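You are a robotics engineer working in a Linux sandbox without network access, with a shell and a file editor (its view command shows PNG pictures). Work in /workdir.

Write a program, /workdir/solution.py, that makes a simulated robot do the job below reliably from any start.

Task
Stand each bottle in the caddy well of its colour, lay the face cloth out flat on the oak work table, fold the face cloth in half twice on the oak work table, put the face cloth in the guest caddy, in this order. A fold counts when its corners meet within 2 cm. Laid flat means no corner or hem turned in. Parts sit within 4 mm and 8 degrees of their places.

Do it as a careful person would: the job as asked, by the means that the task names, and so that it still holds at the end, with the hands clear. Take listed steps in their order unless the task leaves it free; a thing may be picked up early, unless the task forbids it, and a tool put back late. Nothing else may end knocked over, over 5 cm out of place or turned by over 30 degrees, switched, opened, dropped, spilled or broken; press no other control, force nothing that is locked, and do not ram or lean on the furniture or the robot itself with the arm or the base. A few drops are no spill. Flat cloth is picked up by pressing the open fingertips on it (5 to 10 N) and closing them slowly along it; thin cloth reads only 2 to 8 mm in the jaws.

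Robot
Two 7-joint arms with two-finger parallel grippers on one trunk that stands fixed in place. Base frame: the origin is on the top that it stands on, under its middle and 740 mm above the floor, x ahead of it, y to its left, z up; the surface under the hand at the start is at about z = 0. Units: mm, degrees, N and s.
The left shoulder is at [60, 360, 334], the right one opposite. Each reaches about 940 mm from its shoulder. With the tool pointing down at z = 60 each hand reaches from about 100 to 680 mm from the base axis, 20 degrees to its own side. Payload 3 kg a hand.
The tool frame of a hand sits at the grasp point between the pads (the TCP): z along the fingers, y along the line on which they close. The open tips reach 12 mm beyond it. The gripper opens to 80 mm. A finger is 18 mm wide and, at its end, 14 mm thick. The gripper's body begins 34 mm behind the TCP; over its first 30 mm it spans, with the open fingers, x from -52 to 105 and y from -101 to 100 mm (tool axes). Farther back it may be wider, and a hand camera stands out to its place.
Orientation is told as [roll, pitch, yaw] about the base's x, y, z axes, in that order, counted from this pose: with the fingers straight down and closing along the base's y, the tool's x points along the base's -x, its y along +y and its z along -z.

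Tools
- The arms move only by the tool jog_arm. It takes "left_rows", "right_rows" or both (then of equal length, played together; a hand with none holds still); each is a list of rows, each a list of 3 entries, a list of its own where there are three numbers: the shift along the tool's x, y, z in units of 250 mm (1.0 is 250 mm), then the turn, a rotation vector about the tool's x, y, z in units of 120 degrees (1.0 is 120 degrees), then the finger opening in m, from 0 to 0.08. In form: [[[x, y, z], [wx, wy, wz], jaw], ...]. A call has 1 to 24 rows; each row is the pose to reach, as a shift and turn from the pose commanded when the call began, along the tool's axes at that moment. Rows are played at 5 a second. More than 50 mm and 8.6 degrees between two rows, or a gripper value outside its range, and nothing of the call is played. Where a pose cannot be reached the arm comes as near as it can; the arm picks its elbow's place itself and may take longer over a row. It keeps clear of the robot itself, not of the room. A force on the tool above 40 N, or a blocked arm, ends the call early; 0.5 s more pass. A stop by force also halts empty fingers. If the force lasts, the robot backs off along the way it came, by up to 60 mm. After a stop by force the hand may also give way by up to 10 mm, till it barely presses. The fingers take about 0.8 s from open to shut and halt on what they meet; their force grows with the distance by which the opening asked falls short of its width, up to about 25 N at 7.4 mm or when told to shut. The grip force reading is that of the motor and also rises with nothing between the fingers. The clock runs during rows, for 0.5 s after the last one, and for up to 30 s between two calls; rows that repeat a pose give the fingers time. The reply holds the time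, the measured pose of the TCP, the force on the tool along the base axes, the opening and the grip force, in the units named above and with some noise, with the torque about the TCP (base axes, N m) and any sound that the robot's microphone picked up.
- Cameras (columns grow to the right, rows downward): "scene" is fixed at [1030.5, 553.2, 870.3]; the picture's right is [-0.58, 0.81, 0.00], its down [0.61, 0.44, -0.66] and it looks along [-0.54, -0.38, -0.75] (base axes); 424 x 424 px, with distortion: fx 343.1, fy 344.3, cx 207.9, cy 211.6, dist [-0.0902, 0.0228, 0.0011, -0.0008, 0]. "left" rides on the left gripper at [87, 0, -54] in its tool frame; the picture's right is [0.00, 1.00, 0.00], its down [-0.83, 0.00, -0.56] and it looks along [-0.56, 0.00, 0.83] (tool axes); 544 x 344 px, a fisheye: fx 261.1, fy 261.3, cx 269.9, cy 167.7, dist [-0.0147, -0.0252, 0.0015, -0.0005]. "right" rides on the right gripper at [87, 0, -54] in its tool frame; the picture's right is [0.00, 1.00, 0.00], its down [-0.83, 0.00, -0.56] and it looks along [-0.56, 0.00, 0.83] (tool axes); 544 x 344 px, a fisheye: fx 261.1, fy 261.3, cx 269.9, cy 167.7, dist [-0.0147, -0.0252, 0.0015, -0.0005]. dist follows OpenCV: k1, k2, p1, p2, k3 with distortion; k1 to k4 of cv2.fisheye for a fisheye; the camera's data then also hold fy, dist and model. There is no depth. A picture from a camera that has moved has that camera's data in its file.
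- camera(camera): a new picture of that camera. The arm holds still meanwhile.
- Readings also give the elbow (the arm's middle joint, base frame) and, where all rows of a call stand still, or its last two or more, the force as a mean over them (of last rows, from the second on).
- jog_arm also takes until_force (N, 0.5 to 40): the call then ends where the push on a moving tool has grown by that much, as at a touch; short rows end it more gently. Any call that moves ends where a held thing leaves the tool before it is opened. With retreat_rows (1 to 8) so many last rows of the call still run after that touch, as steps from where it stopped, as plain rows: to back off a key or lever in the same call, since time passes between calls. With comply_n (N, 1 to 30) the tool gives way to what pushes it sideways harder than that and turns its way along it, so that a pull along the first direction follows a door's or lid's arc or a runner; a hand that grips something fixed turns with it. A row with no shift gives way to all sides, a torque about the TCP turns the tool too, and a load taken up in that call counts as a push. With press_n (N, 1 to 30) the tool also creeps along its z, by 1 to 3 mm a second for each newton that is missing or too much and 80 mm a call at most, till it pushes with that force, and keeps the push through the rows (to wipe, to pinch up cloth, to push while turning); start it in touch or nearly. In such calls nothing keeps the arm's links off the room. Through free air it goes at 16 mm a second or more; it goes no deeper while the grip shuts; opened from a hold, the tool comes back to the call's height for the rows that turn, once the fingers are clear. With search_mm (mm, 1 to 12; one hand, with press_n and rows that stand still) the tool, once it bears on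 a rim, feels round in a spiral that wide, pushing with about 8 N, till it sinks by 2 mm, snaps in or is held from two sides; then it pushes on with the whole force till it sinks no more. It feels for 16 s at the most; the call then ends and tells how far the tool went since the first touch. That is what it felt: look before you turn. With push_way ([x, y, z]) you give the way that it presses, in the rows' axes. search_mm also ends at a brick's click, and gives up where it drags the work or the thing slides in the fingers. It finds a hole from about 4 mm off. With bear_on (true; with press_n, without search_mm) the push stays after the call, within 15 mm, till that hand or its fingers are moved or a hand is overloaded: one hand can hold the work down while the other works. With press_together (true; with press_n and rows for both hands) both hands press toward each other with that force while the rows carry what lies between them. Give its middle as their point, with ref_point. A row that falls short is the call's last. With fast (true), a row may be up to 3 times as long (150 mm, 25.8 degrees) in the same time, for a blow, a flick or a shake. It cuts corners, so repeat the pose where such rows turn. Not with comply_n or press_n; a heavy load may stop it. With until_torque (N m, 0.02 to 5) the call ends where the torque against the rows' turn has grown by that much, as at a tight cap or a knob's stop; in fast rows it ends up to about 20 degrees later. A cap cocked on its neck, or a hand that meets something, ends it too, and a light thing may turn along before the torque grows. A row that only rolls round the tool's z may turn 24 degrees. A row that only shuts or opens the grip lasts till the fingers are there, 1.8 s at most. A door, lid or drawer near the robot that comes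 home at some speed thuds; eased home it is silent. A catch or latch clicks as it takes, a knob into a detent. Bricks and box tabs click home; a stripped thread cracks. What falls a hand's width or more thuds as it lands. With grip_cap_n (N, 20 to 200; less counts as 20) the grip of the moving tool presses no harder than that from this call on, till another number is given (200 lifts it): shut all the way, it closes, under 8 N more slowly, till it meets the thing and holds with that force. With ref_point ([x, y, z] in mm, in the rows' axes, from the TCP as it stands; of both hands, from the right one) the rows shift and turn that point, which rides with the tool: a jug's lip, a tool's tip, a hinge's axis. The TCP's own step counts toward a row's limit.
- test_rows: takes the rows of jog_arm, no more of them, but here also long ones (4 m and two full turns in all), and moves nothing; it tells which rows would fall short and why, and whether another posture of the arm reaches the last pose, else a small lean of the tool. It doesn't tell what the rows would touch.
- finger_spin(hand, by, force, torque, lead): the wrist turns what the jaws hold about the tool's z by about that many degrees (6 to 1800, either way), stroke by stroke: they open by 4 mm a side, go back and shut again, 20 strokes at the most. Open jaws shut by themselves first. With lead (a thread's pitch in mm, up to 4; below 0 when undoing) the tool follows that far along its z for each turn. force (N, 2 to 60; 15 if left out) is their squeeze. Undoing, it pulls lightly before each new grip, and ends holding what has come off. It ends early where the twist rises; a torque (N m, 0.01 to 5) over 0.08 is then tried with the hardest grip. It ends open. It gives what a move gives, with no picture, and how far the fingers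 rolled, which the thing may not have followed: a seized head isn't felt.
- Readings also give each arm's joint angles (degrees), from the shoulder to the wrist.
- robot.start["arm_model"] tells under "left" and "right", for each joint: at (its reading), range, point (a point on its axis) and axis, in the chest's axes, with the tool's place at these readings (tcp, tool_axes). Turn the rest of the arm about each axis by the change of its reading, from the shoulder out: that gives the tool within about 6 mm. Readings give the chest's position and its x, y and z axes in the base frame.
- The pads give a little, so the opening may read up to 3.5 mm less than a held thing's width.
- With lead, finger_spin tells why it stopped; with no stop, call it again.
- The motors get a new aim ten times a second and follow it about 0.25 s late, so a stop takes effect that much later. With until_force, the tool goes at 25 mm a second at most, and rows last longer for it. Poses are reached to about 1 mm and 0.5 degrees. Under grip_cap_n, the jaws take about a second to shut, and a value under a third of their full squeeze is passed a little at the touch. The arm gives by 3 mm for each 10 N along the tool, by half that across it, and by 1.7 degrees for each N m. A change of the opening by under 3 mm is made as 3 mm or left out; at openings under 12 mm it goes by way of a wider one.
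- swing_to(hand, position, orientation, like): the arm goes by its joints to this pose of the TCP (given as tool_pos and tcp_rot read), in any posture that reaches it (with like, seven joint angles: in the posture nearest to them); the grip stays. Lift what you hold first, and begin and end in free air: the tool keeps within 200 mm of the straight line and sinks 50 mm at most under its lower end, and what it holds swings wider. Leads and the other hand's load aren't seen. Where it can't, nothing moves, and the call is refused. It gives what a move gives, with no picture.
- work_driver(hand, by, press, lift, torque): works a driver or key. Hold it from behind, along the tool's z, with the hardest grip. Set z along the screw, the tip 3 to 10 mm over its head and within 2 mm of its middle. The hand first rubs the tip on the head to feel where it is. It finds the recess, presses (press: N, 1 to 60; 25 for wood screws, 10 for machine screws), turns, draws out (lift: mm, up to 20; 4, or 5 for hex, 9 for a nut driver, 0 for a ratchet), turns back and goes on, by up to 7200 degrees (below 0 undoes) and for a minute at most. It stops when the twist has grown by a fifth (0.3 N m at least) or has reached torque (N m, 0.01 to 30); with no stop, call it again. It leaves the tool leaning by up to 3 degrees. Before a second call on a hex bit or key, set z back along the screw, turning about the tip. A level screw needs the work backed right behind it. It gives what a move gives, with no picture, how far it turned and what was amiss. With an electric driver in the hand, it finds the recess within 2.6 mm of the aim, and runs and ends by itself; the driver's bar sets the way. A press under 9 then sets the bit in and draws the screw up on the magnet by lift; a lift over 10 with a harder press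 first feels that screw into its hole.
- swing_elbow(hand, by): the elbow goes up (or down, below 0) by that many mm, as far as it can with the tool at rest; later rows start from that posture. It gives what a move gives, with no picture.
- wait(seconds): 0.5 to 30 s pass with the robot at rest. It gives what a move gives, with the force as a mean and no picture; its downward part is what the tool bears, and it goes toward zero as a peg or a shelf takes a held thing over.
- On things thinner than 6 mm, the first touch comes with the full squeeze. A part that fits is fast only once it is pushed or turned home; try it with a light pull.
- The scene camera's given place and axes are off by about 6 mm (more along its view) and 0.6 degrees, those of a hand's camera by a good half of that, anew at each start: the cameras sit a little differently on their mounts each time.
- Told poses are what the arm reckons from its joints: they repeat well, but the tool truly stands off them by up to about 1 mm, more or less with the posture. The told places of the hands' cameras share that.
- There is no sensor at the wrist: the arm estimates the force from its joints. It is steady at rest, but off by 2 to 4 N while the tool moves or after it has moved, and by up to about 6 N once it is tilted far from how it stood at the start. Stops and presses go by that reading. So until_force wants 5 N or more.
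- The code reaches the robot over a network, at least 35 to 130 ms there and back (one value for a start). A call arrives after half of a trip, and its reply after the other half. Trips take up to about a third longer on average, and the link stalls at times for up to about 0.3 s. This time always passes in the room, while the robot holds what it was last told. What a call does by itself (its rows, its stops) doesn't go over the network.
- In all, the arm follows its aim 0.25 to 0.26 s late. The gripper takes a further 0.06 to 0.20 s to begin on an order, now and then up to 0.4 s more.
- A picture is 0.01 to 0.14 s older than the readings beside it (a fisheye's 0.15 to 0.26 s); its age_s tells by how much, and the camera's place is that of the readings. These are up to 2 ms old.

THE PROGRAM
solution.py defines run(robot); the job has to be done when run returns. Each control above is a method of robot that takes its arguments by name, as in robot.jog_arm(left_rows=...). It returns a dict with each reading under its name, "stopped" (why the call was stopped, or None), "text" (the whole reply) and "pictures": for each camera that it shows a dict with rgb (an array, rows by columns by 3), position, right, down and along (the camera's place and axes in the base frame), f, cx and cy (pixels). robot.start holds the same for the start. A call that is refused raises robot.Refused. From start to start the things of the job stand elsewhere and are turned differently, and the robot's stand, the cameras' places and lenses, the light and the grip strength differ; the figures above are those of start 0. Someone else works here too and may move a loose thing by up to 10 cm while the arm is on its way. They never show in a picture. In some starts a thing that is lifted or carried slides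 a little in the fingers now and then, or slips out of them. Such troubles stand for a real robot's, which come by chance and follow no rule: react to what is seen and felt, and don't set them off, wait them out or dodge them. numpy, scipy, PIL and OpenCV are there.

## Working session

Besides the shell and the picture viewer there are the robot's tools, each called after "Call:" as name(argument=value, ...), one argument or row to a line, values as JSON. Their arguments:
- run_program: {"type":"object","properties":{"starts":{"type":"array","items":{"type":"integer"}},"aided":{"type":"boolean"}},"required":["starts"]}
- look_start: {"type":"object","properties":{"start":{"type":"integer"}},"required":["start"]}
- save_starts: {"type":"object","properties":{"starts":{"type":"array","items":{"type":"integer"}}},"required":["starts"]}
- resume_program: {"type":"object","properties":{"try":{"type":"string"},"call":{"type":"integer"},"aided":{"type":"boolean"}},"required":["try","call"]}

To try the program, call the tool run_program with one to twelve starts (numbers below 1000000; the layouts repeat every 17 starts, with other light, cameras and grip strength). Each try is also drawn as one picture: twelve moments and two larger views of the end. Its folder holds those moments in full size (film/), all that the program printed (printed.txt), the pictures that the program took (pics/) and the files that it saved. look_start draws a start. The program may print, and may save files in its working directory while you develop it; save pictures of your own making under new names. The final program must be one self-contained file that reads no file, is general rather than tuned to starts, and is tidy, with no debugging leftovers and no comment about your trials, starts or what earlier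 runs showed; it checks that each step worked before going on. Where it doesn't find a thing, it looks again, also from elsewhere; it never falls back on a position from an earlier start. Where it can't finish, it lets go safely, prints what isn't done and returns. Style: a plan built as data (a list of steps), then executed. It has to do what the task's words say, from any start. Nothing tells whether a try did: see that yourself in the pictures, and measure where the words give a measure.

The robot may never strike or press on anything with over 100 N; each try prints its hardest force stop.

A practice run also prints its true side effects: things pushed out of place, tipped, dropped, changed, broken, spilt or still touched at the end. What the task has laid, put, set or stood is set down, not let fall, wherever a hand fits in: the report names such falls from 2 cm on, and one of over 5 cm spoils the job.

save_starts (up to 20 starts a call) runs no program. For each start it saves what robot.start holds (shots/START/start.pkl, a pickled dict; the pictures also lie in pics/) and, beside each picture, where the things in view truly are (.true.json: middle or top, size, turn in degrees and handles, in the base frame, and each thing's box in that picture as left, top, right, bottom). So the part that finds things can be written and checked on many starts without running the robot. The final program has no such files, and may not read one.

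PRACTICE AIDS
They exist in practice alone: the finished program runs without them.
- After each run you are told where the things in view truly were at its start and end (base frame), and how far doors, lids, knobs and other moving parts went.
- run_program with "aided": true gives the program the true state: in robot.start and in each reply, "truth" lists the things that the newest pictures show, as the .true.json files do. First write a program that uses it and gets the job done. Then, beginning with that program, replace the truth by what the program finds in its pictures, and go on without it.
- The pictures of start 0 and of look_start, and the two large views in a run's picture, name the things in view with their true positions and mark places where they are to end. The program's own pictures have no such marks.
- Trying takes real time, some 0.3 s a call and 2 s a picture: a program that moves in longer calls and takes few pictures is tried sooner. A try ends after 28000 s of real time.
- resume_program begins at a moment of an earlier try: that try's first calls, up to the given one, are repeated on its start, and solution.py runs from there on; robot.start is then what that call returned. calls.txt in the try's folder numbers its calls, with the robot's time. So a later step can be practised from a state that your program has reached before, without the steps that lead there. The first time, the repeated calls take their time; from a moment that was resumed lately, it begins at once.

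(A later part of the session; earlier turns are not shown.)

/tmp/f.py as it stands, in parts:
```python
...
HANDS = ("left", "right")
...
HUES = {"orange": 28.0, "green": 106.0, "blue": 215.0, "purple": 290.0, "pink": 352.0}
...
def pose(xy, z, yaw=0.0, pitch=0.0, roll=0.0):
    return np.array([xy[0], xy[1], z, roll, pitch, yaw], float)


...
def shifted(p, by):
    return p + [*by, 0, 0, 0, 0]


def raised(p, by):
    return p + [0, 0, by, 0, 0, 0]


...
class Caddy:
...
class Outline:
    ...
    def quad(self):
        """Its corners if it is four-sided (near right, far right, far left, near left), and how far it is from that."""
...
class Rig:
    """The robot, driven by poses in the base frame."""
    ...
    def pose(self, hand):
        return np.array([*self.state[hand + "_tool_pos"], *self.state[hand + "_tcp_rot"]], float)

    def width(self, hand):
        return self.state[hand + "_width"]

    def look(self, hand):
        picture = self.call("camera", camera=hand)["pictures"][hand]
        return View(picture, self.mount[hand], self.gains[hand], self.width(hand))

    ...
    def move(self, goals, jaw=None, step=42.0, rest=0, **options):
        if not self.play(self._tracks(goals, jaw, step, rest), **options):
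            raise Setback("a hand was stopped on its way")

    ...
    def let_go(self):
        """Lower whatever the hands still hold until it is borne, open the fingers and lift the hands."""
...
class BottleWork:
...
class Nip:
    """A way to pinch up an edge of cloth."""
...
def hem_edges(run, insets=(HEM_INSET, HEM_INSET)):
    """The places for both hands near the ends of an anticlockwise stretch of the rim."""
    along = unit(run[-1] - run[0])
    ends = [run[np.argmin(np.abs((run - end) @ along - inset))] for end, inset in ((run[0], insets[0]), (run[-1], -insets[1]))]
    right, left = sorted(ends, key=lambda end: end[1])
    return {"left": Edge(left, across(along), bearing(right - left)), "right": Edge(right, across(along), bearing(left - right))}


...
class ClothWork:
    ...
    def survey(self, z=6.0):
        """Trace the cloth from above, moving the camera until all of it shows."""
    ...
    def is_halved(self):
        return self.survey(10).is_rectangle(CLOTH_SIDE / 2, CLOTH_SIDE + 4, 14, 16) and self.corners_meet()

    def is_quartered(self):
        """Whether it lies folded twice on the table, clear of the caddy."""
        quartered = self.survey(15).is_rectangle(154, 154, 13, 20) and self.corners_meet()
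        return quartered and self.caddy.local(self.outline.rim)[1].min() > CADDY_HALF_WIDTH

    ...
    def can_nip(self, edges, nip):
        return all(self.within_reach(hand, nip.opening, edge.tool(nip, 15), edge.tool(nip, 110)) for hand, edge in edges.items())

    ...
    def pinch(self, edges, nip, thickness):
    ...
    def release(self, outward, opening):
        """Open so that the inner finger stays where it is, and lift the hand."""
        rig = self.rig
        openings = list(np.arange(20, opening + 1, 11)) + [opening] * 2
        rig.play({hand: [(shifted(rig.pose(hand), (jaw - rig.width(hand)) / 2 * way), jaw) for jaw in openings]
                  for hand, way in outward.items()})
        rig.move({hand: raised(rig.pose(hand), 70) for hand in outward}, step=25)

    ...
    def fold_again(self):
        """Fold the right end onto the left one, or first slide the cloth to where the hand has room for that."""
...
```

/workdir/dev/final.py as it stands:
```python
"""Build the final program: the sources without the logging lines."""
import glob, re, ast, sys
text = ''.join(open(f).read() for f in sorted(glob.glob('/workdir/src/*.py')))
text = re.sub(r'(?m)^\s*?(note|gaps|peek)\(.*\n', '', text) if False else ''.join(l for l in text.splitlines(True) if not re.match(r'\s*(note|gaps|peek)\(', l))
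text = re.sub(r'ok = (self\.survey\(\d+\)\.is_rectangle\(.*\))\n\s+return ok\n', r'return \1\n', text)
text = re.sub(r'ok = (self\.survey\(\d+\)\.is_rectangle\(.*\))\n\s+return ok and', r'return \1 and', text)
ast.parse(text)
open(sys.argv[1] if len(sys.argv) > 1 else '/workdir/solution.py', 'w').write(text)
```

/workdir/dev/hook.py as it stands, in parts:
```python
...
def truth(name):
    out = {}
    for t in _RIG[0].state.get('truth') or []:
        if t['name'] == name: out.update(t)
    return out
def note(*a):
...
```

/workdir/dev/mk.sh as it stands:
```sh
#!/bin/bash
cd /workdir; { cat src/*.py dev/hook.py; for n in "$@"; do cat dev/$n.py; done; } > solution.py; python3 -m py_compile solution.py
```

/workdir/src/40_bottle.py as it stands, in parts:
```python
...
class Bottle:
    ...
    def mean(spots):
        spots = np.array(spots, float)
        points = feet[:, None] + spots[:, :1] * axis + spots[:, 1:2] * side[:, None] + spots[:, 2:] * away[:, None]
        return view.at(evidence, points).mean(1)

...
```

View /tmp/a.png

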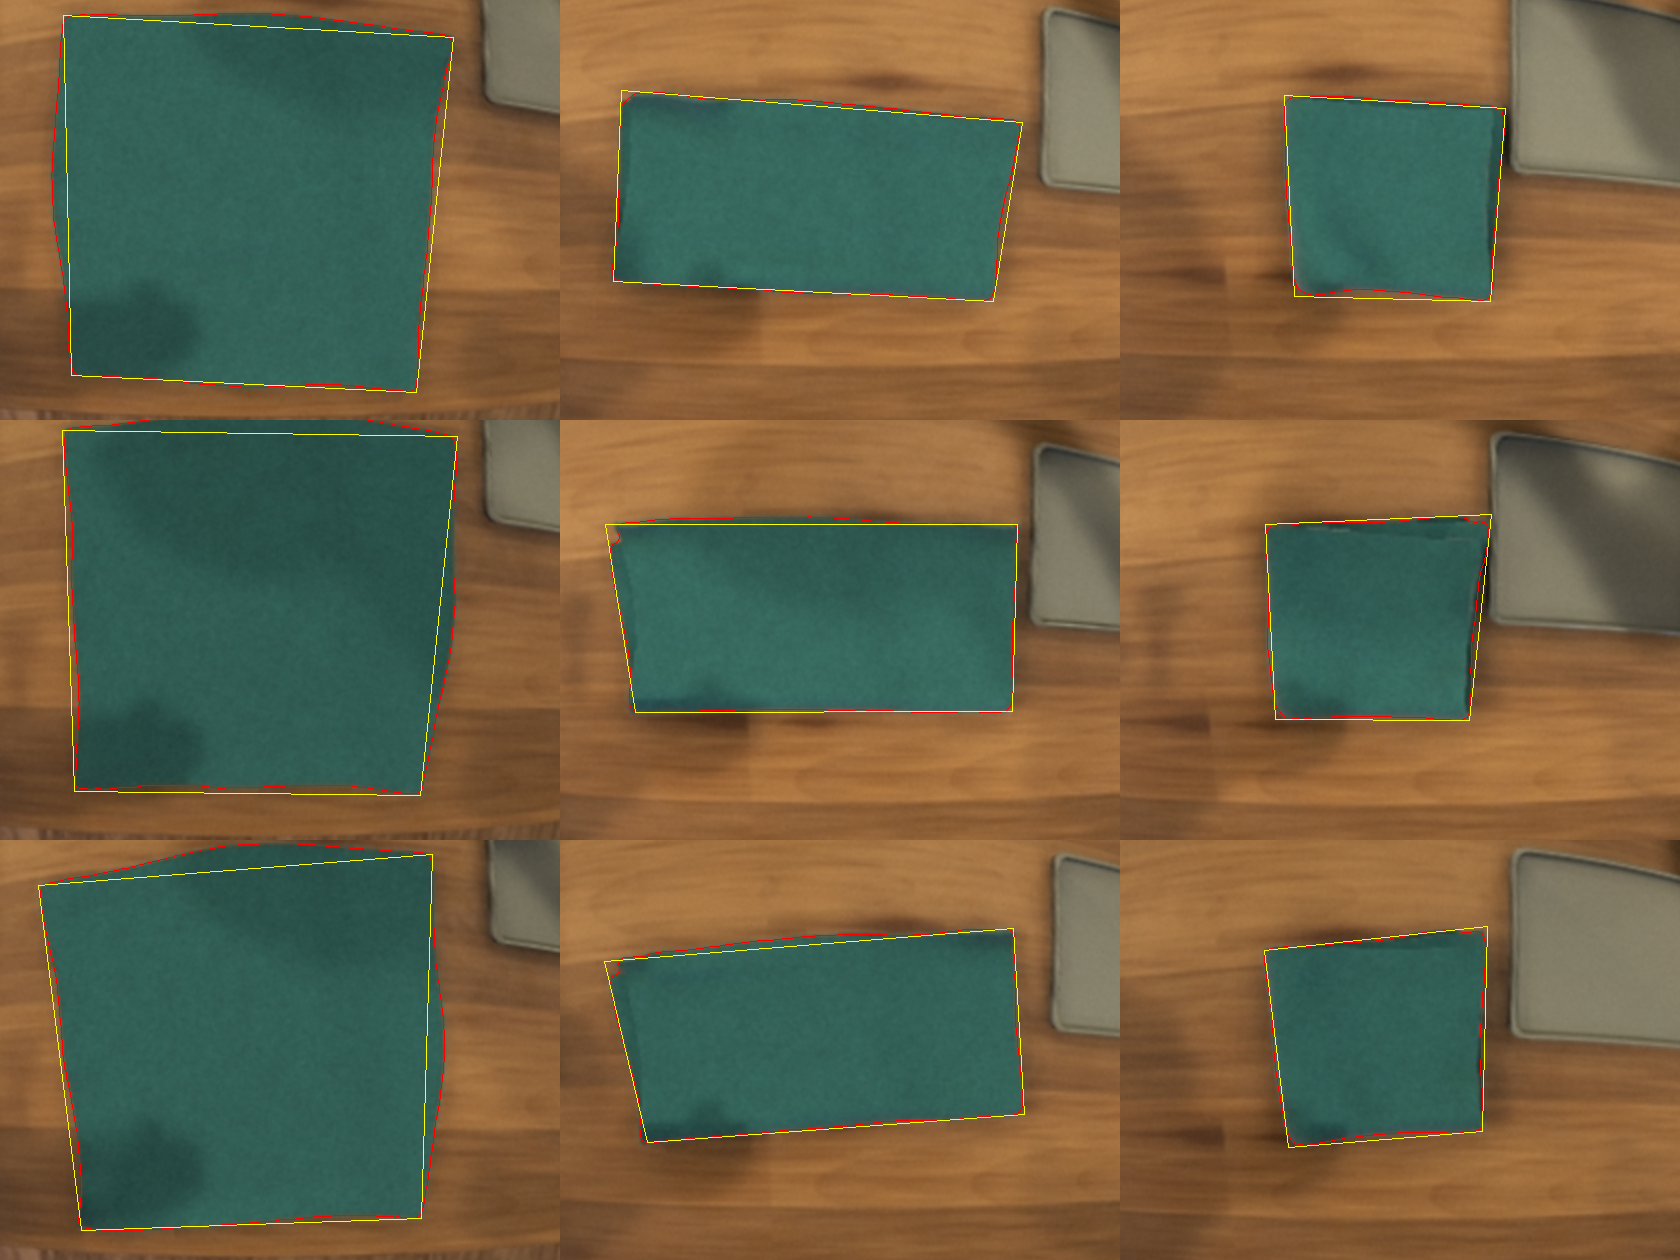

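```bash
cd /workdir; cat dev/tl.py; for d in runs/039_* runs/040_* runs/041_*; do grep -h "overhang\|FOLD2\|STOWED" $d/log.txt | grep -B1 -A0 "FOLD2\|STOWED" | grep -v "^--" | cut -d']' -f2- | tr '\n' ' ' | sed 's/| .*STOWED/STOWED/; s/| [TF].*//' | sed "s/^/${d#runs/} /" | cut -c1-200; echo; done; python3 - <<'E'
import glob
c=[l.split() for l in open('/workdir/runs/042_start402/calls.txt')]
cam=[x[0] for x in c if x[3]=='camera']
p=sorted(f.split('/')[-1] for f in glob.glob('/workdir/runs/042_start402/pics/*.png'))[3:]
print(len(cam),len(p)); print([(a,b[:5]) for a,b in zip(cam,p) if 260<int(b[:3])<460])
E
```

```text
import sys,glob,re,numpy as np
nums=lambda s:[float(x) for x in re.findall(r'-?\d+\.?\d*',s)]
print('       per stage: c1-c0 | c2-c3 | half-half')
for pre in sys.argv[1:]:
  for d in sorted(glob.glob(f'/workdir/runs/{pre}*'),key=lambda d:int(d.split('start')[-1])):
    st={}; w=[]; var=''
    for l in open(d+'/log.txt'):
        m=re.search(r'\] (FOLD1|FOLD2|NIP|LAID|BACK|STOWED|nip|VAR) (.*)',l)
        if not m: continue
        if m.group(1)=='nip': w.append(nums(m.group(2))[1::2]); continue
        if m.group(1)=='VAR': var=m.group(2)[:40]; continue
        st.setdefault(m.group(1),nums(m.group(2)))
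    s=f"{d.split('start')[-1]:>4}"
    f=lambda v:f'{v[0]:3.0f},{v[1]:3.0f}'
    if 'FOLD1' in st: s+=f" F1 {f(st['FOLD1'][:2])} {f(st['FOLD1'][3:5])}"
    for k in ('FOLD2','LAID','STOWED'):
        if k in st:
            g=np.array(st[k][:9]).reshape(3,3); s+=f" |{k[0]} {f(g[0])} {f(g[1]-g[2])} {f((g[1]+g[2]-g[0])/2)} ={st[k][9]:2.0f}"
    print(s,' '.join('/'.join(f'{x:.0f}' for x in a) for a in w[1:]))


039_start326  FOLD2 [11. -3. -1.] [  27. -304.    3.] [  21. -297.    7.] 305 STOWED [15. -4.  0.] [ 3. -5. 19.] [ 4.  7. 13.] 16 

039_start327  FOLD2 [-1.  3. 14.] [ -3. -94.   9.] [  -6. -111.   19.] 114 

039_start328  FOLD2 [ 6. -4. -8.] [  25. -307.   -8.] [  21. -298.   -3.] 308 STOWED [ 7.  1. -4.] [ 2.  0. 25.] [ 3.  9. 11.] 9 

039_start329  FOLD2 [-1.  6.  6.] [ 2. 12.  9.] [ 3.  4. 19.] 12 STOWED [ 7.  1. -5.] [ -3. -15.  14.] [10. -2.  6.] 19 

039_start330  FOLD2 [  1. -11.  -4.] [ 2.  2. 14.] [-2.  3.  7.] 14 STOWED [ 7. -1. -5.] [ -7. -11.  13.] [-1.  3.  6.] 17 


039_start332  FOLD2 [  2. -10.  -6.] [  23. -310.   -5.] [  19. -297.    0.] 311 STOWED [ 5. -6. -6.] [ -3. -13.  11.] [ 0. -6.  7.] 13 

039_start333  FOLD2 [ 4.  5. 12.] [-10. -89.  22.] [ -15. -126.   41.] 132 STOWED [ 3.  1. 24.] [ 3.  9. 11.] [0. 2. 6.] 9 

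039_start334  FOLD2 [3. 6. 5.] [ 4. 13. 10.] [ 8.  9. 20.] 14 STOWED [10.  4.  6.] [ 7.  6. 11.] [  2. -10.  18.] 17 

039_start335  FOLD2 [2. 8. 6.] [ 2. 14. 11.] [ 5. 10. 19.] 14 STOWED [  3. -16.  15.] [-10. -35.  -4.] [-12. -30.   4.] 36 

040_start336  overhang 4.33   FOLD2 [  23. -301.    0.] [  16. -289.   13.] [5. 6. 4.] 308 STOWED [ 4. -2. 20.] [ 3.  4. 10.] [4. 5. 4.] 7 

040_start337  overhang -3.2   FOLD2 [8. 7. 3.] [ 2. -2. 12.] [ 4.  0. 24.] 11 STOWED [4. 3. 4.] [-4. -9. 12.] [-4. -6. 24.] 14 

040_start338  overhang -0.75   FOLD2 [ 1. -2. -6.] [  16. -305.   -2.] [  17. -292.    3.] 305 STOWED [10.  2. -4.] [-1.  0. 11.] [6. 6. 8.] 11 

040_start339  overhang 2.87   FOLD2 [ 4.  3. 10.] [ -4. -88.   9.] [  -9. -108.   18.] 112 STOWED [9. 5. 4.] [ 5.  2. 10.] [ 0. -4. 25.] 13 

040_start340  overhang -0.73   FOLD2 [1. 2. 8.] [ 8.  3. 13.] [ 3. -3. 19.] 9 STOWED [ 3. -8.  9.] [  7. -13.  14.] [ -2. -25.  18.] 25 

040_start341  overhang 0.03   FOLD2 [-2.  3.  6.] [-2. -1. 12.] [ 1. -3. 20.] 7 STOWED [3. 1. 8.] [ -4. -16.  13.] [ -8. -22.  19.] 25 

040_start342  overhang 6.76   FOLD2 [10. -6. -4.] [  17. -308.   -7.] [  13. -292.    0.] 308 STOWED [ 10. -10.  -3.] [11. -7. 17.] [11. -1. 10.] 14 

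040_start343  overhang -2.37   FOLD2 [ 2. -8. -5.] [ 9. -2. 13.] [6. 3. 8.] 12 STOWED [ 6.  0. -6.] [ 4.  0. 10.] [10.  5.  7.] 11 

040_start345  overhang 6.12   FOLD2 [-3.  1.  6.] [  5. -85.  14.] [   8. -106.   19.] 108 STOWED [10.  4. -4.] [ 13.   1. -12.] [  7. -11. -17.] 15 


040_start348  overhang 1.24   FOLD2 [-2.  4.  6.] [-2. 12. 10.] [ 2.  2. 19.] 12 STOWED [1. 1. 6.] [ 0.  8. 10.] [-2. -6. 19.] 14 

040_start349  overhang 7.8   FOLD2 [  5. 294. -11.] [  4. 288. -16.] [  9. -13. -16.] 307 STOWED [ 4. -7. -6.] [  7.  -9. -11.] [  9. -12.  11.] 15 

041_start346  overhang 3.08   FOLD2 [0. 6. 5.] [ 1. 13. 10.] [ 4.  5. 19.] 13 STOWED [4. 4. 4.] [ 1. 15.  6.] [-1.  3. 17.] 15 

041_start350  overhang 0.84   FOLD2 [-2.  5.  6.] [-1.  8. 11.] [ 3.  4. 21.] 8 STOWED [ 3. -3.  7.] [ 2. -1. 12.] [ 5. -4. 22.] 6 


041_start352  overhang 6.23   FOLD2 [-2.  5.  6.] [ 0. 12. 11.] [ 6.  5. 21.] 12 STOWED [-1.  8.  6.] [-3. 10. 11.] [-4. -2. 20.] 12 

041_start353  overhang -5.14   FOLD2 [3. 8. 5.] [ 1.  8. 10.] [10.  6. 21.] 12 STOWED [ 7. -1.  7.] [ 1.  2. 12.] [ 4. -1. 21.] 7 

041_start354  overhang -0.66   FOLD2 [-2.  7.  7.] [-4.  9. 13.] [10.  6. 20.] 14 STOWED [  3. -12.   7.] [-3. -6. 13.] [  4. -12.  19.] 13 

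041_start355  overhang 3.74   FOLD2 [-2.  4.  6.] [ 2. 10.  9.] [ 1. -1. 20.] 11 STOWED [6. 3. 6.] [ 7.  7. 11.] [ 0. -8. 19.] 17 

041_start356  overhang 1.75   FOLD2 [1. 6. 5.] [ 3.  8. 11.] [ 8.  5. 20.] 9 STOWED [5. 9. 5.] [ 5.  8. 11.] [ 4. -2. 19.] 11 

041_start357  overhang -0.51   FOLD2 [-1.  7.  6.] [-1. 10. 12.] [ 4.  6. 21.] 10 STOWED [3. 4. 6.] [-3.  4. 10.] [-5. -8. 19.] 14 

041_start358  overhang 4.28   FOLD2 [-2.  1.  7.] [-1.  8. 12.] [ 7.  0. 20.] 11 STOWED [  2. -12.   8.] [-1. -6. 14.] [  2. -18.  19.] 18 

041_start359  overhang -2.49   FOLD2 [3. 6. 5.] [ 4.  6. 11.] [11.  4. 20.] 12 STOWED [6. 3. 7.] [ 2. -2. 11.] [  4. -13.  18.] 16 

041_start360  overhang 3.43   FOLD2 [-1.  2.  6.] [-2.  8. 10.] [-2. -3. 19.] 11 STOWED [6. 3. 4.] [2. 6. 9.] [-3. -7. 19.] 14 

104 104
[('222', '263_r'), ('224', '265_r'), ('226', '267_r'), ('229', '271_l'), ('236', '278_r'), ('238', '281_r'), ('250', '294_r'), ('252', '296_r'), ('262', '307_r'), ('264', '309_r'), ('272', '318_r'), ('274', '320_r'), ('276', '322_r'), ('279', '325_l'), ('291', '338_r'), ('293', '340_r'), ('305', '353_r'), ('307', '355_r'), ('317', '366_r'), ('319', '368_r'), ('327', '377_r'), ('329', '379_r'), ('331', '381_r'), ('334', '384_l'), ('347', '398_r'), ('349', '400_r'), ('361', '413_r'), ('363', '415_r'), ('375', '428_r'), ('377', '430_r'), ('387', '441_r'), ('389', '443_r'), ('397', '451_r'), ('399', '453_r'), ('401', '455_r'), ('404', '458_l')]
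```

```bash
cd /workdir; ls dev; cat dev/d1.py; cat > dev/r1.py <<'E'

def run(robot):
    rig = Rig(robot)
    rig.mount['right'] = np.array([2.12, -2.33, 2.21, 0.72, -0.01, 0.27]); rig.gains = {h: np.array([1, 1.04, 1.08]) for h in HANDS}
    b = BottleWork(rig); b.caddy = Caddy(np.array([446.21, -324.65]), -0.02, ['purple', 'pink', 'green', 'blue', 'orange']); b.stood = list(HUES)
    c = ClothWork(rig, b); c.expected = np.array([440., 40.])
    c.is_halved(); print(truth('face cloth'))
    c.fold_again(); c.is_quartered(); print(truth('face cloth'))
E
dev/mk.sh r1
```

```text
base.py
c1.py
c2.py
c3.py
c4.py
c5.py
c6.py
cad.py
cam0.py
cl.py
core0.py
cu.py
cv1.py
d1.py
devlog.py
e1.py
e2.py
e3.py
e4.py
edit.py
ext.py
f1.py
f2.py
final.py
geo.py
hj.py
hook.py
hv.py
l1.py
lab.py
lg.sh
lib0.py
ly.py
ly2.py
ly3.py
m1.py
mk.sh
mon.py
moved.py
multi.py
none.py
off.py
opt2.py
rec.sh
rg.py
rg2.py
room.py
s1.py
s10.py
s11.py
s2.py
s3.py
s4.py
s5.py
s6.py
s7.py
s8.py
s9.py
sheet.py
st.py
t1.py
t2.py
t3.py
t4.py
t5.py
t6.py
t7.py
t8.py
tk.py
tl.py
ts.py
tt.py
un.py
up3.py
up4.py
v2.py
v3.py
# drops the cloth once, to try the recovery
_move = Rig.move
import inspect
_FAULT = [('lay_out', 2, HANDS, 1.0), ('lay_out', 2, ('left',), 0.9), ('fold_once', 1, ('right',), 0.45), ('fold_again', 1, ('right',), 0.55),
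          ('stow', 1, ('right',), 0.6), ('caddy', 0, (), 0)][START % 6]
_seen = [0]
def _move2(self, goals, jaw=None, step=42.0, rest=0, **options):
    where, nth, hands, share = _FAULT
    if inspect.stack()[1].function == where:
        _seen[0] += 1
        if _seen[0] == nth:
            tracks = self._tracks(goals, jaw, step, 0)
            self.play({h: t[:max(1, int(share * len(t)))] for h, t in tracks.items()})
            self.play({h: [(self.pose(h), 40)] * 4 + [(raised(self.pose(h), 40), 40)] + [(raised(self.pose(h), 80), 40)] * 2 for h in hands})
            self.grip(hands, 0)
            note('FAULT', _FAULT, 'cloth')
            raise Setback("it slipped out of the fingers")
    return _move(self, goals, jaw, step, rest, **options)
Rig.move = _move2
_in = ClothWork.is_in_caddy
def _in2(self):
    ok = _in(self)
    if _FAULT[0] == 'caddy' and not _seen[0]:
        _seen[0] = 1; note('FAULT', _FAULT)
        return False
    return ok
ClothWork.is_in_caddy = _in2
```

Call:
resume_program(
  try="042_start402",
  call=262,
  aided=true,
)

```text
start 402: the program crashed; ended at 549 s after 0 calls; force stops 0; side effects: none; picture: runs/043_start402/film.png
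truly, at the start (base frame, mm): after sun bottle middle [313.0, 375.0, 44.0], turned -102.0 degrees; bath foam bottle middle [393.0, 255.0, 44.0], turned -93.0 degrees; hand wash bottle middle [382.0, 469.0, 39.0], turned 18.0 degrees; bath salts bottle middle [313.0, 255.0, 37.0], turned -75.0 degrees; shampoo bottle middle [353.0, 315.0, 44.0], turned -66.0 degrees; face cloth middle [311.0, -40.0, 12.0], its own corners [[367.0, 74.0, 3.0], [284.0, 128.0, 3.0], [222.0, -153.0, 10.0], [330.0, -206.0, 8.0]], 42% lying open; oak work table top [303.0, 0.0, 0.0], turned -90.0 degrees; guest caddy top [290.0, -325.0, 5.0], turned -90.0 degrees; toiletries tray middle [353.0, 315.0, 6.0], turned -90.0 degrees
truly, at the end (base frame, mm): after sun bottle middle [446.0, -236.0, 44.0], turned -136.0 degrees; bath foam bottle middle [447.0, -280.0, 44.0], turned -39.0 degrees; hand wash bottle middle [447.0, -324.0, 44.0], turned -38.0 degrees; bath salts bottle middle [446.0, -369.0, 37.0], turned -75.0 degrees; shampoo bottle middle [446.0, -413.0, 44.0], turned -103.0 degrees; face cloth middle [441.0, 41.0, 7.0], its own corners [[377.0, 194.0, 3.0], [377.0, 198.0, 14.0], [362.0, -93.0, 19.0], [364.0, -105.0, 4.0]], 51% lying open; oak work table top [303.0, 0.0, 0.0], turned -90.0 degrees; guest caddy top [290.0, -325.0, 5.0], turned -90.0 degrees; toiletries tray middle [353.0, 315.0, 6.0], turned -90.0 degrees
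Traceback (most recent call last):
  File "solution.py", line 1556, in run
    rig = Rig(robot)
  File "solution.py", line 1527, in _init2
    _RIG[0] = self; _init(self, robot)
                    ~~~~~^^^^^^^^^^^^^
  File "solution.py", line 725, in __init__
    self.gains = {hand: oak_gains(robot.start["pictures"][hand]["rgb"]) for hand in HANDS}
                                  ~~~~~~~~~~~~~~~~~~~~~~~^^^^^^
KeyError: 'left'
```

```bash
cd /workdir; sed -i 's/^    rig = Rig(robot)/    robot.start["pictures"]["left"] = robot.start["pictures"]["right"]; rig = Rig(robot)/' dev/r1.py; dev/mk.sh r1
```

```text
(no output)
```

Call:
resume_program(
  try="042_start402",
  call=262,
  aided=true,
)

```text
start 402: the program ran to its end; ended at 571 s after 12 calls; force stops 0; side effects: none; picture: runs/044_start402/film.png
truly, at the start (base frame, mm): after sun bottle middle [313.0, 375.0, 44.0], turned -102.0 degrees; bath foam bottle middle [393.0, 255.0, 44.0], turned -93.0 degrees; hand wash bottle middle [382.0, 469.0, 39.0], turned 18.0 degrees; bath salts bottle middle [313.0, 255.0, 37.0], turned -75.0 degrees; shampoo bottle middle [353.0, 315.0, 44.0], turned -66.0 degrees; face cloth middle [311.0, -40.0, 12.0], its own corners [[367.0, 74.0, 3.0], [284.0, 128.0, 3.0], [222.0, -153.0, 10.0], [330.0, -206.0, 8.0]], 42% lying open; oak work table top [303.0, 0.0, 0.0], turned -90.0 degrees; guest caddy top [290.0, -325.0, 5.0], turned -90.0 degrees; toiletries tray middle [353.0, 315.0, 6.0], turned -90.0 degrees
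truly, at the end (base frame, mm): after sun bottle middle [446.0, -236.0, 44.0], turned -136.0 degrees; bath foam bottle middle [447.0, -280.0, 44.0], turned -39.0 degrees; hand wash bottle middle [447.0, -324.0, 44.0], turned -38.0 degrees; bath salts bottle middle [446.0, -369.0, 37.0], turned -75.0 degrees; shampoo bottle middle [446.0, -413.0, 44.0], turned -103.0 degrees; face cloth middle [447.0, 130.0, 13.0], its own corners [[378.0, 201.0, 3.0], [377.0, 205.0, 9.0], [380.0, 208.0, 14.0], [383.0, 203.0, 23.0]], 27% lying open; oak work table top [303.0, 0.0, 0.0], turned -90.0 degrees; guest caddy top [290.0, -325.0, 5.0], turned -90.0 degrees; toiletries tray middle [353.0, 315.0, 6.0], turned -90.0 degrees
{'name': 'face cloth', 'centre': [441.0, 41.0, 7.0], 'corners': [[503.0, -116.0, 16.0], [520.0, 184.0, 11.0], [377.0, 198.0, 14.0], [364.0, -105.0, 4.0]], 'top_z': 22.0, 'own_corners': [[377.0, 194.0, 3.0], [377.0, 198.0, 14.0], [362.0, -93.0, 19.0], [364.0, -105.0, 4.0]], 'lies_open': 0.51}
{'name': 'face cloth', 'centre': [447.0, 130.0, 13.0], 'corners': [[519.0, 62.0, 18.0], [520.0, 201.0, 34.0], [380.0, 208.0, 14.0], [373.0, 55.0, 12.0]], 'top_z': 41.0, 'own_corners': [[378.0, 201.0, 3.0], [377.0, 205.0, 9.0], [380.0, 208.0, 14.0], [383.0, 203.0, 23.0]], 'lies_open': 0.27}
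```

```bash
cd /workdir; cat runs/044_start402/log.txt
```

```text
[550s w4 c2 p1] quad [[357.1, -103.6], [507.7, -118.5], [523.1, 188.5], [378.3, 202.3]] [151.38 307.39 145.52 306.66] 8.93 cloth TRUE [[377, 194, 3], [377, 198, 14], [362, -93, 19], [364, -105, 4]] top 22.0 open 0.51
[550s w4 c2 p1] FOLD1 [ 0.  4. 11.] [-2. 12. 15.] | True 
[553s w9 c4 p2] there 167 167 
[561s w28 c7 p2] nip [(17.3, 7.8)] 
[571s w61 c12 p3] quad [[371.8, 54.4], [521.8, 55.2], [529.9, 205.5], [378.5, 210.1]] [150.05 150.56 151.51 155.89] 6.78 cloth TRUE [[378, 201, 3], [377, 205, 9], [380, 208, 14], [383, 203, 23]] top 41.0 open 0.27
[571s w61 c12 p3] overhang 7.83 
[571s w61 c12 p3] FOLD2 [-1.  4.  6.] [ 2.  7. 11.] [ 5.  2. 20.] 7 | True 
```

```bash
cd /workdir; cat > dev/fg.py <<'E'
import sys,glob,re,numpy as np
np.set_printoptions(precision=1,suppress=True,linewidth=200)
nums=lambda s:[float(x) for x in re.findall(r'-?\d+\.?\d*',s)]
rows=[]
for pre in sys.argv[1:]:
  for d in sorted(glob.glob(f'/workdir/runs/{pre}_*')):
    try: L=open(d+'/log.txt').read().splitlines()
    except: continue
    q=None;half=None;w=None
    for l in L:
        s=l.split('] ',1)[-1]
        if s.startswith('quad') and 'TRUE' in s:
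            v=nums(s); q=dict(c=np.array(v[:8]).reshape(4,2),s=np.array(v[8:12]),mis=v[12],t=np.array(v[13:25]).reshape(4,3),top=v[25])
        if s.startswith('nip'): w=nums(s)[1]
        if s.startswith('FOLD1') and 'True' in s: half=q
        if s.startswith('FOLD2') and half is not None and q['s'].max()<190:
            t=q['t']; gap=max(np.linalg.norm(a[:2]-b[:2]) for a in t for b in t)
            way=half['c'][3]-half['c'][0]; way/=np.linalg.norm(way)
            left=np.argsort(-(half['t'][:,:2]@way))[:2]; right=[i for i in range(4) if i not in left]
            drag=((t[left]-half['t'][left])[:,:2]@way).mean(); over=(t[right,:2]@way).mean()-(t[left,:2]@way).mean()
            rows.append((d[14:],gap,over,drag,(q['c'][3]-half['c'][3])@way,2*q['s'][3]-half['s'][3],q['s'][3],q['s'][2]-half['s'][2],w,q['top']))
            half=None
rows.sort(key=lambda r:r[1])
print('run gap over drag | overhang 2Lq-Lh Lq dDepth width top')
for r in rows: print(r[0],'%5.1f %5.1f %5.1f | %5.1f %5.1f %5.1f %5.1f %4.1f %3.0f'%r[1:])
A=np.array([r[1:] for r in rows]); print(np.corrcoef(A.T)[:2]*10); print(A.mean(0),A.std(0))
E
python3 dev/fg.py 036 037 038 039 040 041 044
```

```text
run gap over drag | overhang 2Lq-Lh Lq dDepth width top
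040_start341   6.7  -3.5   4.5 |   0.1  -3.6 150.9   4.0  8.6  41
040_start338   7.2   1.8  -1.9 |  -1.7   3.0 154.7   8.0 10.1  41
044_start402   7.3   2.8   7.0 |   7.8   5.1 155.9   6.0  7.8  41
040_start339   8.1  -1.8   0.1 |  -7.8 -13.7 149.4   6.0  6.8  41
041_start350   8.1   3.6   2.0 |   0.8  -0.3 154.5   5.4  7.0  40
040_start340   8.5  -0.8   0.9 |  -0.7   3.0 153.2   8.5  6.8  39
038_start322   9.1   5.5   1.5 |   3.2   2.6 153.2   2.0  6.8  40
041_start356   9.4   3.8   2.9 |   1.7  -2.9 152.9   8.8  8.2  41
041_start357  10.0   4.7   0.4 |  -0.5   2.2 155.7   2.2  8.5  40
039_start333  10.3  -3.6   0.0 |  -2.4   1.9 152.3   1.1  8.8  36
040_start337  10.8  -4.4   1.0 |  -3.1  -4.2 154.8  -2.3  9.2  40
041_start360  11.0   1.4   0.5 |   3.4  14.4 160.3   4.5  8.2  39
041_start355  11.0   2.6  -0.5 |   3.7  13.9 161.2   3.8  7.5  41
038_start317  11.2   6.3   1.0 |   1.6   4.7 157.1   5.2  8.1  39
040_start342  11.2  -3.4  -1.4 |  -3.1  -7.5 148.0   5.0 10.6  42
041_start358  11.3   3.9   2.0 |   4.3  11.5 156.7   3.1  7.6  40
039_start328  11.4   4.9  -0.9 |   4.3   6.2 156.7   3.0  8.9  39
041_start353  11.7   3.3  -1.6 |  -5.1  -5.8 153.8   4.9  7.0  41
040_start343  11.7   4.5  -2.0 |  -2.4   1.6 157.0   7.9  7.8  41
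041_start359  11.7   2.5  -0.6 |  -2.5  -6.6 151.8   7.8  7.7  43
037_start303  12.0   6.5   1.0 |   6.9  10.8 158.2   3.2  7.0  38
041_start352  12.0   6.2   2.5 |   6.2  11.7 160.4   5.8  7.6  40
037_start311  12.2   6.1   3.0 |   8.5   9.2 157.5   3.6  8.1  37
038_start323  12.2   7.2   0.4 |   4.0   4.5 155.6   4.6  8.4  40
039_start329  12.2   5.2  -0.5 |   5.3  13.9 160.9   7.8  7.5  38
040_start348  12.2   5.0  -2.9 |   1.3   8.6 159.3   4.7  8.2  40
037_start306  12.4   8.1   1.0 |   3.7   3.0 154.8   5.6  8.8  38
039_start326  12.4   3.9  -0.9 |   7.6  11.8 157.7   2.3  9.5  37
039_start329  12.7   4.4   0.0 |   9.0  15.0 159.4   5.8  9.6  38
037_start304  12.8   6.4   5.5 |   7.8   1.0 155.0   5.2  6.3  45
040_start336  12.8   6.3  -1.0 |   0.3   1.1 154.1   8.9  7.2  33
039_start332  13.0   5.8   0.1 |  -1.5   1.9 158.4   4.5  8.6  38
041_start346  13.0   6.1  -1.5 |   3.0  10.1 159.3   2.2  7.4  41
038_start316  13.5   6.8  -0.1 |  -0.3  -0.0 155.3   2.2  7.2  38
039_start334  13.6   8.4  -1.6 |   2.9   5.7 158.3   5.5  7.5  39
038_start321  14.0   6.5   1.0 |   4.2   7.1 158.3   2.4  6.5  38
039_start335  14.1   8.2  -0.0 |   0.4   3.2 157.5   4.6  8.4  39
037_start310  14.3   7.7   1.5 |   4.7   6.3 157.7   3.9  7.2  40
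039_start330  14.3   8.0  -2.0 |  -3.0  -5.5 155.2  -1.1  6.6  39
041_start354  14.3   4.3   1.4 |  -0.7   0.1 152.6   6.4  7.2  41
037_start307  15.0   8.2   0.5 |   6.3  16.7 162.8   3.1  6.8  41
037_start309  15.5  10.8  -1.0 |   5.0   6.9 158.3   6.9  7.1  35
037_start301  17.0   8.7  -0.0 |   9.2  16.3 162.8   5.2  7.7  40
040_start349  17.5  11.1  -0.5 |   8.4   1.5 154.4   1.9  8.6  38
037_start305  17.7  10.9   0.0 |  10.7  13.5 160.6   4.0  6.2  38
037_start300  18.2  10.0  -1.5 |   6.3  15.3 162.2   0.6  7.2  37
037_start308  19.7  10.4   1.0 |   8.3  15.7 158.0  12.2  7.4  36
040_start339  20.1  13.6  -0.5 |  13.4   8.5 158.8   1.6  8.0  43
038_start313  20.2  13.8   1.1 |   8.8   0.7 156.5  -1.1 11.2  44
038_start322  21.9  16.7  -1.3 |  13.8   8.4 161.4   8.2  7.0  45
038_start320  22.1  11.0   0.5 |  13.3  24.2 164.1   4.0  8.9  37
040_start345  23.4  16.4   1.0 |  11.8   4.8 159.4   5.3  8.3  48
039_start335  41.4  34.2   0.1 |  30.4  28.9 170.4  -0.0  7.7  38
[[10.   9.1 -1.9  8.1  5.7  6.9 -2.2 -0.3  0.3]
 [ 9.1 10.  -1.3  8.3  5.6  7.1 -1.4 -1.5  0.4]]
[ 13.7   6.4   0.4   4.1   5.8 157.1   4.4   7.9  39.7] [5.4 6.  1.8 6.1 8.  3.9 2.8 1.  2.6]
```

```bash
cd /workdir; cat > solution.py <<'E'
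def run(robot):
    for t in robot.start.get('truth') or []:
        if t['name']=='face cloth': print(t)
E
```

```text
(no output)
```

Call:
resume_program(
  try="042_start402",
  call=272,
  aided=true,
)

```text
start 402: the program ran to its end; ended at 569 s after 0 calls; force stops 0; side effects: none; picture: runs/045_start402/film.png
truly, at the start (base frame, mm): after sun bottle middle [313.0, 375.0, 44.0], turned -102.0 degrees; bath foam bottle middle [393.0, 255.0, 44.0], turned -93.0 degrees; hand wash bottle middle [382.0, 469.0, 39.0], turned 18.0 degrees; bath salts bottle middle [313.0, 255.0, 37.0], turned -75.0 degrees; shampoo bottle middle [353.0, 315.0, 44.0], turned -66.0 degrees; face cloth middle [311.0, -40.0, 12.0], its own corners [[367.0, 74.0, 3.0], [284.0, 128.0, 3.0], [222.0, -153.0, 10.0], [330.0, -206.0, 8.0]], 42% lying open; oak work table top [303.0, 0.0, 0.0], turned -90.0 degrees; guest caddy top [290.0, -325.0, 5.0], turned -90.0 degrees; toiletries tray middle [353.0, 315.0, 6.0], turned -90.0 degrees
truly, at the end (base frame, mm): after sun bottle middle [446.0, -236.0, 44.0], turned -136.0 degrees; bath foam bottle middle [447.0, -280.0, 44.0], turned -39.0 degrees; hand wash bottle middle [447.0, -324.0, 44.0], turned -38.0 degrees; bath salts bottle middle [446.0, -369.0, 37.0], turned -75.0 degrees; shampoo bottle middle [446.0, -413.0, 44.0], turned -103.0 degrees; face cloth middle [447.0, 132.0, 13.0], its own corners [[377.0, 201.0, 3.0], [377.0, 206.0, 9.0], [380.0, 212.0, 13.0], [380.0, 202.0, 22.0]], 27% lying open; oak work table top [303.0, 0.0, 0.0], turned -90.0 degrees; guest caddy top [290.0, -325.0, 5.0], turned -90.0 degrees; toiletries tray middle [353.0, 315.0, 6.0], turned -90.0 degrees
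{'name': 'face cloth', 'centre': [447.0, 132.0, 13.0], 'corners': [[374.0, 56.0, 14.0], [519.0, 62.0, 3.0], [517.0, 206.0, 36.0], [380.0, 212.0, 13.0]], 'top_z': 41.0, 'own_corners': [[377.0, 201.0, 3.0], [377.0, 206.0, 9.0], [380.0, 212.0, 13.0], [380.0, 202.0, 22.0]], 'lies_open': 0.27}
```

```bash
cd /workdir; python3 dev/final.py; python3 dev/tl.py 037 038 041; cat dev/s11.py
```

```text
       per stage: c1-c0 | c2-c3 | half-half
 300 F1  -2,  5  -4, 11 |F  -2,  6  -4, 10   0, 10 =18 |S   5,  1   4, 12  -2,  4 =13 3/4 7 12
 301 F1  -1,  6  -4, 10 |F  -2,  6  -3, 11   4,  8 =17 |S   6,  1   4, 16   1, -2 =16 6/7 8 12
 302 
 303 F1  -2,  2  -2, 11 |F  -2,  2   0,  9   1,  6 =12 |S   5,  0   7, 15   1,  2 =17 7/8 7 11
 304 F1   1,  6  -3, 15 |F   3,  7  -4, -1   4,  6 =13 |S   3, -8  -2,  0   2,  6 =10 3/7 6 10
 305 F1   1,  4  -2, 10 |F   1,  4  -2,  9   6, 10 =18 |S   1, -2   2, 15  -2,  4 =15 8/4 6 13
 306 F1   0,  5  -4, 15 |F  -1,  5  -8,  3   2,  8 =12 |S   4,  9  -4,  5   0,  4 =11 3/4 9 11
 307 F1   1,  5  -6, 13 |F   0,  6  -7,  8   2,  8 =15 |S   4,  0  -2, 13   3,  0 =13 3/7 7 11
 308 F1   0,  6 -15, 11 |F   0,  6 -18,  5   8, 10 =20 |S   1,  4 -19,  1   6,  2 =19 3/7 7 10
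 309 F1   0,  4  -3, 11 |F   0,  4  -4,  5   6, 10 =16 |S   5,  1   3, 12   6,  6 =16 8/6 7 10
 310 F1   5,  6  -4, 11 |F   4,  7  -4,  6   3,  8 =14 |S   8,  3   5, 15  -2, -3 =16 3/6 7 11
 311 F1  -2,  3  -3, 12 |F  -2,  3   1,  9   2,  6 =12 |S   5, -4   7, 13   0,  6 =15 3/7 8 10
 312 4/4 5/7 2 0 4
 313 F1   2, 15  -1, 11 |F   3,  1  -4, 11  -4,-14 =20 |S  12,  7  -5,  6   2,-10 =16 8 10/7 4 8/6 4/4 7/8 11 11
 314 F1 159, -2  84, 36 8/6 6/5 8/3 5/6 3 5/4 4/6
 315 F1   1,  5  -4, 14 |F   2,  5   5, 32  -8,-108 =126 8/6 9 5/4 3 4 4 5/6 5/5 3/8 0 0
 316 F1   3,  6  -8, 18 |F   1,  8  -8,  1   4,  6 =13 |S   9,  4  -2,  3  -2, -6 =12 3/7 7 10
 317 F1   0,  5  -1, 13 |F   0,  5  -4,  5   4,  6 =11 |S   1,  7   3,  7  -6, -4 =14 8/4 8 11 7 6 8 4/5 4/4 7/6 6 4/4 7/4 7/4 7/4 6 4/7 3/7
 318 F1   3, -7  -7,-10 |F   4, -9   2,-15  -6,-295 =307 3/5 4/5 8/3 0 8/7 7/4 6/6 6/8
 319 6 4/9 3 4 7 4 7/7 6 7 4/4 4/4 7/4
 320 F1 145,-11  89, 24 |F   0, -5  -7,-15   4, 11 =22 |S   8, 20  -9,-15  -4,  4 =23 3/3 4/4 3/3 9 13
 321 F1  -1,  3  -2, 12 |F   0,  3   2, 28  -6,-100 =116 |S   8, 10  -1, 18   0,  5 =19 8/6 9 3/8 6 4 2 6/5 8/4 6/7 5/6 3/4 6 10
 322 F1   3,  4  -3, 15 |F   3,  5  -6,  2   0,  6 = 9 |S   8, -3  -2,  0  -1, -2 = 9 3/6 7 11 0 9 6 5 3/4 7/7 4/6 6/6 5/6 6/7 7 10
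 323 F1   5,  5  -3, 14 |F   4,  6  -7,  4   4,  7 =12 |S  -5,  0  -3,  2  -6,  0 =10 3/6 8 12
 346 F1   0,  5  -2, 12 |F   0,  6  -3,  8   2,  6 =13 |S   4,  4   2, 12  -2,  7 =15 8/4 7 10
 350 F1  -1,  5  -2, 12 |F  -2,  5  -4,  4   2,  4 = 8 |S   3, -3  -3,  3   2, -1 = 6 6/4 7 12
 351 
 352 F1  -2,  4  -5, 11 |F  -2,  5  -6,  7   4,  6 =12 |S  -1,  8   1, 12  -3,  0 =12 9/6 8 12
 353 F1   3,  7  -5, 13 |F   3,  8  -9,  2   4,  3 =12 |S   7, -1  -3,  3  -1,  1 = 7 3/4 7 11
 354 F1  -2,  6 -12, 10 |F  -2,  7 -14,  3   4,  4 =14 |S   3,-12  -7,  6  -1, -3 =13 3/4 7 13
 355 F1  -1,  3   0, 10 |F  -2,  4   1, 11   2,  2 =11 |S   6,  3   7, 15   0, -2 =17 8/6 8 11
 356 F1   1,  6  -3, 12 |F   1,  6  -5,  3   5,  4 = 9 |S   5,  9   1, 10   2, -2 =11 7/6 8 16
 357 F1   0,  6  -3, 13 |F  -1,  7  -5,  4   2,  4 =10 |S   3,  4   2, 12  -6, -4 =14 3/5 8 14
 358 F1  -2,  1  -7, 10 |F  -2,  1  -8,  8   4,  4 =11 |S   2,-12  -3, 12  -0, -6 =18 3/6 8 13
 359 F1   3,  5  -4, 14 |F   3,  6  -7,  2   6,  2 =12 |S   6,  3  -2, 11   0, -9 =16 3/7 8 16
 360 F1  -1,  1   0,  9 |F  -1,  2   0, 11  -2,  2 =11 |S   6,  3   5, 13  -4, -2 =14 7/6 8 9
def draw_out_by_hem(self, shortest, longest):
    nip = (TOP_LAYER, TWO_LAYERS)[self.empty_nips % 2]
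    for hem in sorted(self.outline.hems(shortest, longest), key=lambda run: run[:, 0].mean()):
        edges = hem_edges(hem)
        inward = edges["left"].inward
        note("hem", hem[0], hem[-1], self.can_nip(edges, nip))
        if self.can_nip(edges, nip):
            self.pinch(edges, nip, 25)
            span = length(hem[-1] - hem[0])
            aside = (CLOTH_SIDE if abs(span - CLOTH_SIDE) < 36 else span) / 2 - P['aside']
            if P['rev']: self.lay_out({"left": (-aside, -90), "right": (aside, 90)}, np.array([385.0, self.work_y]), heading(180), 280)
            else: self.lay_out({"left": (aside, -90), "right": (-aside, 90)}, np.array([640.0, self.work_y]), heading(0), 280)
            return True
        if ((self.outline.rim - hem[0]) @ inward).max() < 0.65 * CLOTH_SIDE:
            self.slide((hem[0] + hem[-1]) / 2 + 50 * inward, bearing(inward), np.array([WORK_X, self.work_y]), 0.0)
            return True
    return False
ClothWork.draw_out_by_hem = draw_out_by_hem
_gaps = gaps
def gaps(tag, *a):
    if tag != 'FOLD1': return _gaps(tag, *a)
    c = own(); o = np.argsort(-c[:, 1]); L, R = o[:2], o[2:]
    top = lambda ij: (ij[0], ij[1]) if ij[0] in FAR else (ij[1], ij[0])
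    note(tag, *(c[t] - c[b] for t, b in (top(L), top(R))), '|', *a)
FAR = []
def run(robot):
    P.update(dict(left=25, right=29, off=8))
    V = [dict(rev=1, aside=20), dict(rev=0, aside=17), dict(rev=1, aside=17)][START % 3]
    P.update(V)
    rig = Rig(robot); note('VAR', V); job = BottleWork(rig); cloth = ClothWork(rig, job)
    job.find_the_caddy(); cloth.survey()
    for cycle in range(2):
        for _ in range(4):
            cloth.spread()
            if cloth.lies_flat(): break
        else: return
        FAR[:] = list(np.argsort(-own()[:, 0])[:2])
        cloth.fold_once(); cloth.is_halved()
```

```bash
cd /workdir; cat > dev/r2.py <<'E'

def resumed(robot):
    robot.start["pictures"]["left"] = robot.start["pictures"]["right"]; rig = Rig(robot)
    rig.mount['right'] = np.array([2.12, -2.33, 2.21, 0.72, -0.01, 0.27]); rig.gains = {h: np.array([1, 1.04, 1.08]) for h in HANDS}
    b = BottleWork(rig); b.caddy = Caddy(np.array([446.21, -324.65]), -0.02, ['purple', 'pink', 'green', 'blue', 'orange']); b.stood = list(HUES)
    c = ClothWork(rig, b); c.expected = np.array([440., 40.])
    return rig, c
def run(robot):
    rig, c = resumed(robot)
    for nip in [Nip(42, -12, 0, 0), Nip(30, -12, 0, 0), Nip(56, 30, 0, 0), Nip(42, 14, 0, 0), Nip(30, -22, 0, 0), Nip(22, -14, 0, 0), Nip(42, -12, 0, 0)]:
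        c.survey(10)
        nr, fr, fl, nl = c.outline.quad()[0]
        edges = hem_edges(c.outline.run(nl, nr), (22, 22))
        note('VAR', nip, c.can_nip(edges, nip), 'cloth')
        try:
            c.pinch(edges, nip, 25)
            low = {h: rig.pose(h) for h in HANDS}
            rig.move({h: shifted(raised(low[h], 70), np.array([30., 0])) for h in HANDS}, step=20, rest=3)
            rig.look('right'); note('LIFT', [rig.width(h) for h in HANDS], 'cloth')
            rig.move({h: shifted(raised(low[h], 8), np.array([-4., 0])) for h in HANDS}, step=20, rest=1)
            c.release({h: np.array([-0.3, 0]) for h in HANDS}, 53)
        except Setback as s:
            note('SETBACK', s); rig.let_go()
E
dev/mk.sh r2
```

```text
(no output)
```

Call:
resume_program(
  try="042_start402",
  call=262,
  aided=true,
)

```text
start 402: the program ran to its end; ended at 780 s after 95 calls; force stops 0; side effects: none; picture: runs/046_start402/film.png
truly, at the start (base frame, mm): after sun bottle middle [313.0, 375.0, 44.0], turned -102.0 degrees; bath foam bottle middle [393.0, 255.0, 44.0], turned -93.0 degrees; hand wash bottle middle [382.0, 469.0, 39.0], turned 18.0 degrees; bath salts bottle middle [313.0, 255.0, 37.0], turned -75.0 degrees; shampoo bottle middle [353.0, 315.0, 44.0], turned -66.0 degrees; face cloth middle [311.0, -40.0, 12.0], its own corners [[367.0, 74.0, 3.0], [284.0, 128.0, 3.0], [222.0, -153.0, 10.0], [330.0, -206.0, 8.0]], 42% lying open; oak work table top [303.0, 0.0, 0.0], turned -90.0 degrees; guest caddy top [290.0, -325.0, 5.0], turned -90.0 degrees; toiletries tray middle [353.0, 315.0, 6.0], turned -90.0 degrees
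truly, at the end (base frame, mm): after sun bottle middle [446.0, -236.0, 44.0], turned -136.0 degrees; bath foam bottle middle [447.0, -280.0, 44.0], turned -39.0 degrees; hand wash bottle middle [447.0, -324.0, 44.0], turned -38.0 degrees; bath salts bottle middle [446.0, -369.0, 37.0], turned -75.0 degrees; shampoo bottle middle [446.0, -413.0, 44.0], turned -103.0 degrees; face cloth middle [378.0, 55.0, 9.0], its own corners [[303.0, 202.0, 3.0], [333.0, 208.0, 9.0], [300.0, -86.0, 9.0], [301.0, -74.0, 4.0]], 49% lying open; oak work table top [303.0, 0.0, 0.0], turned -90.0 degrees; toiletries tray middle [353.0, 315.0, 6.0], turned -90.0 degrees; guest caddy middle [328.0, -325.0, 14.0], turned -90.0 degrees; yellow t-shirt middle [591.0, -371.0, 32.0], its own corners (two of the hem, then the upper outer ends) [[512.0, -376.0, 1.0], [584.0, -367.0, 1.0], [640.0, -469.0, 1.0], [536.0, -294.0, 1.0]], the middle of its top edge [675.0, -393.0, 5.0], 20% lying open
```

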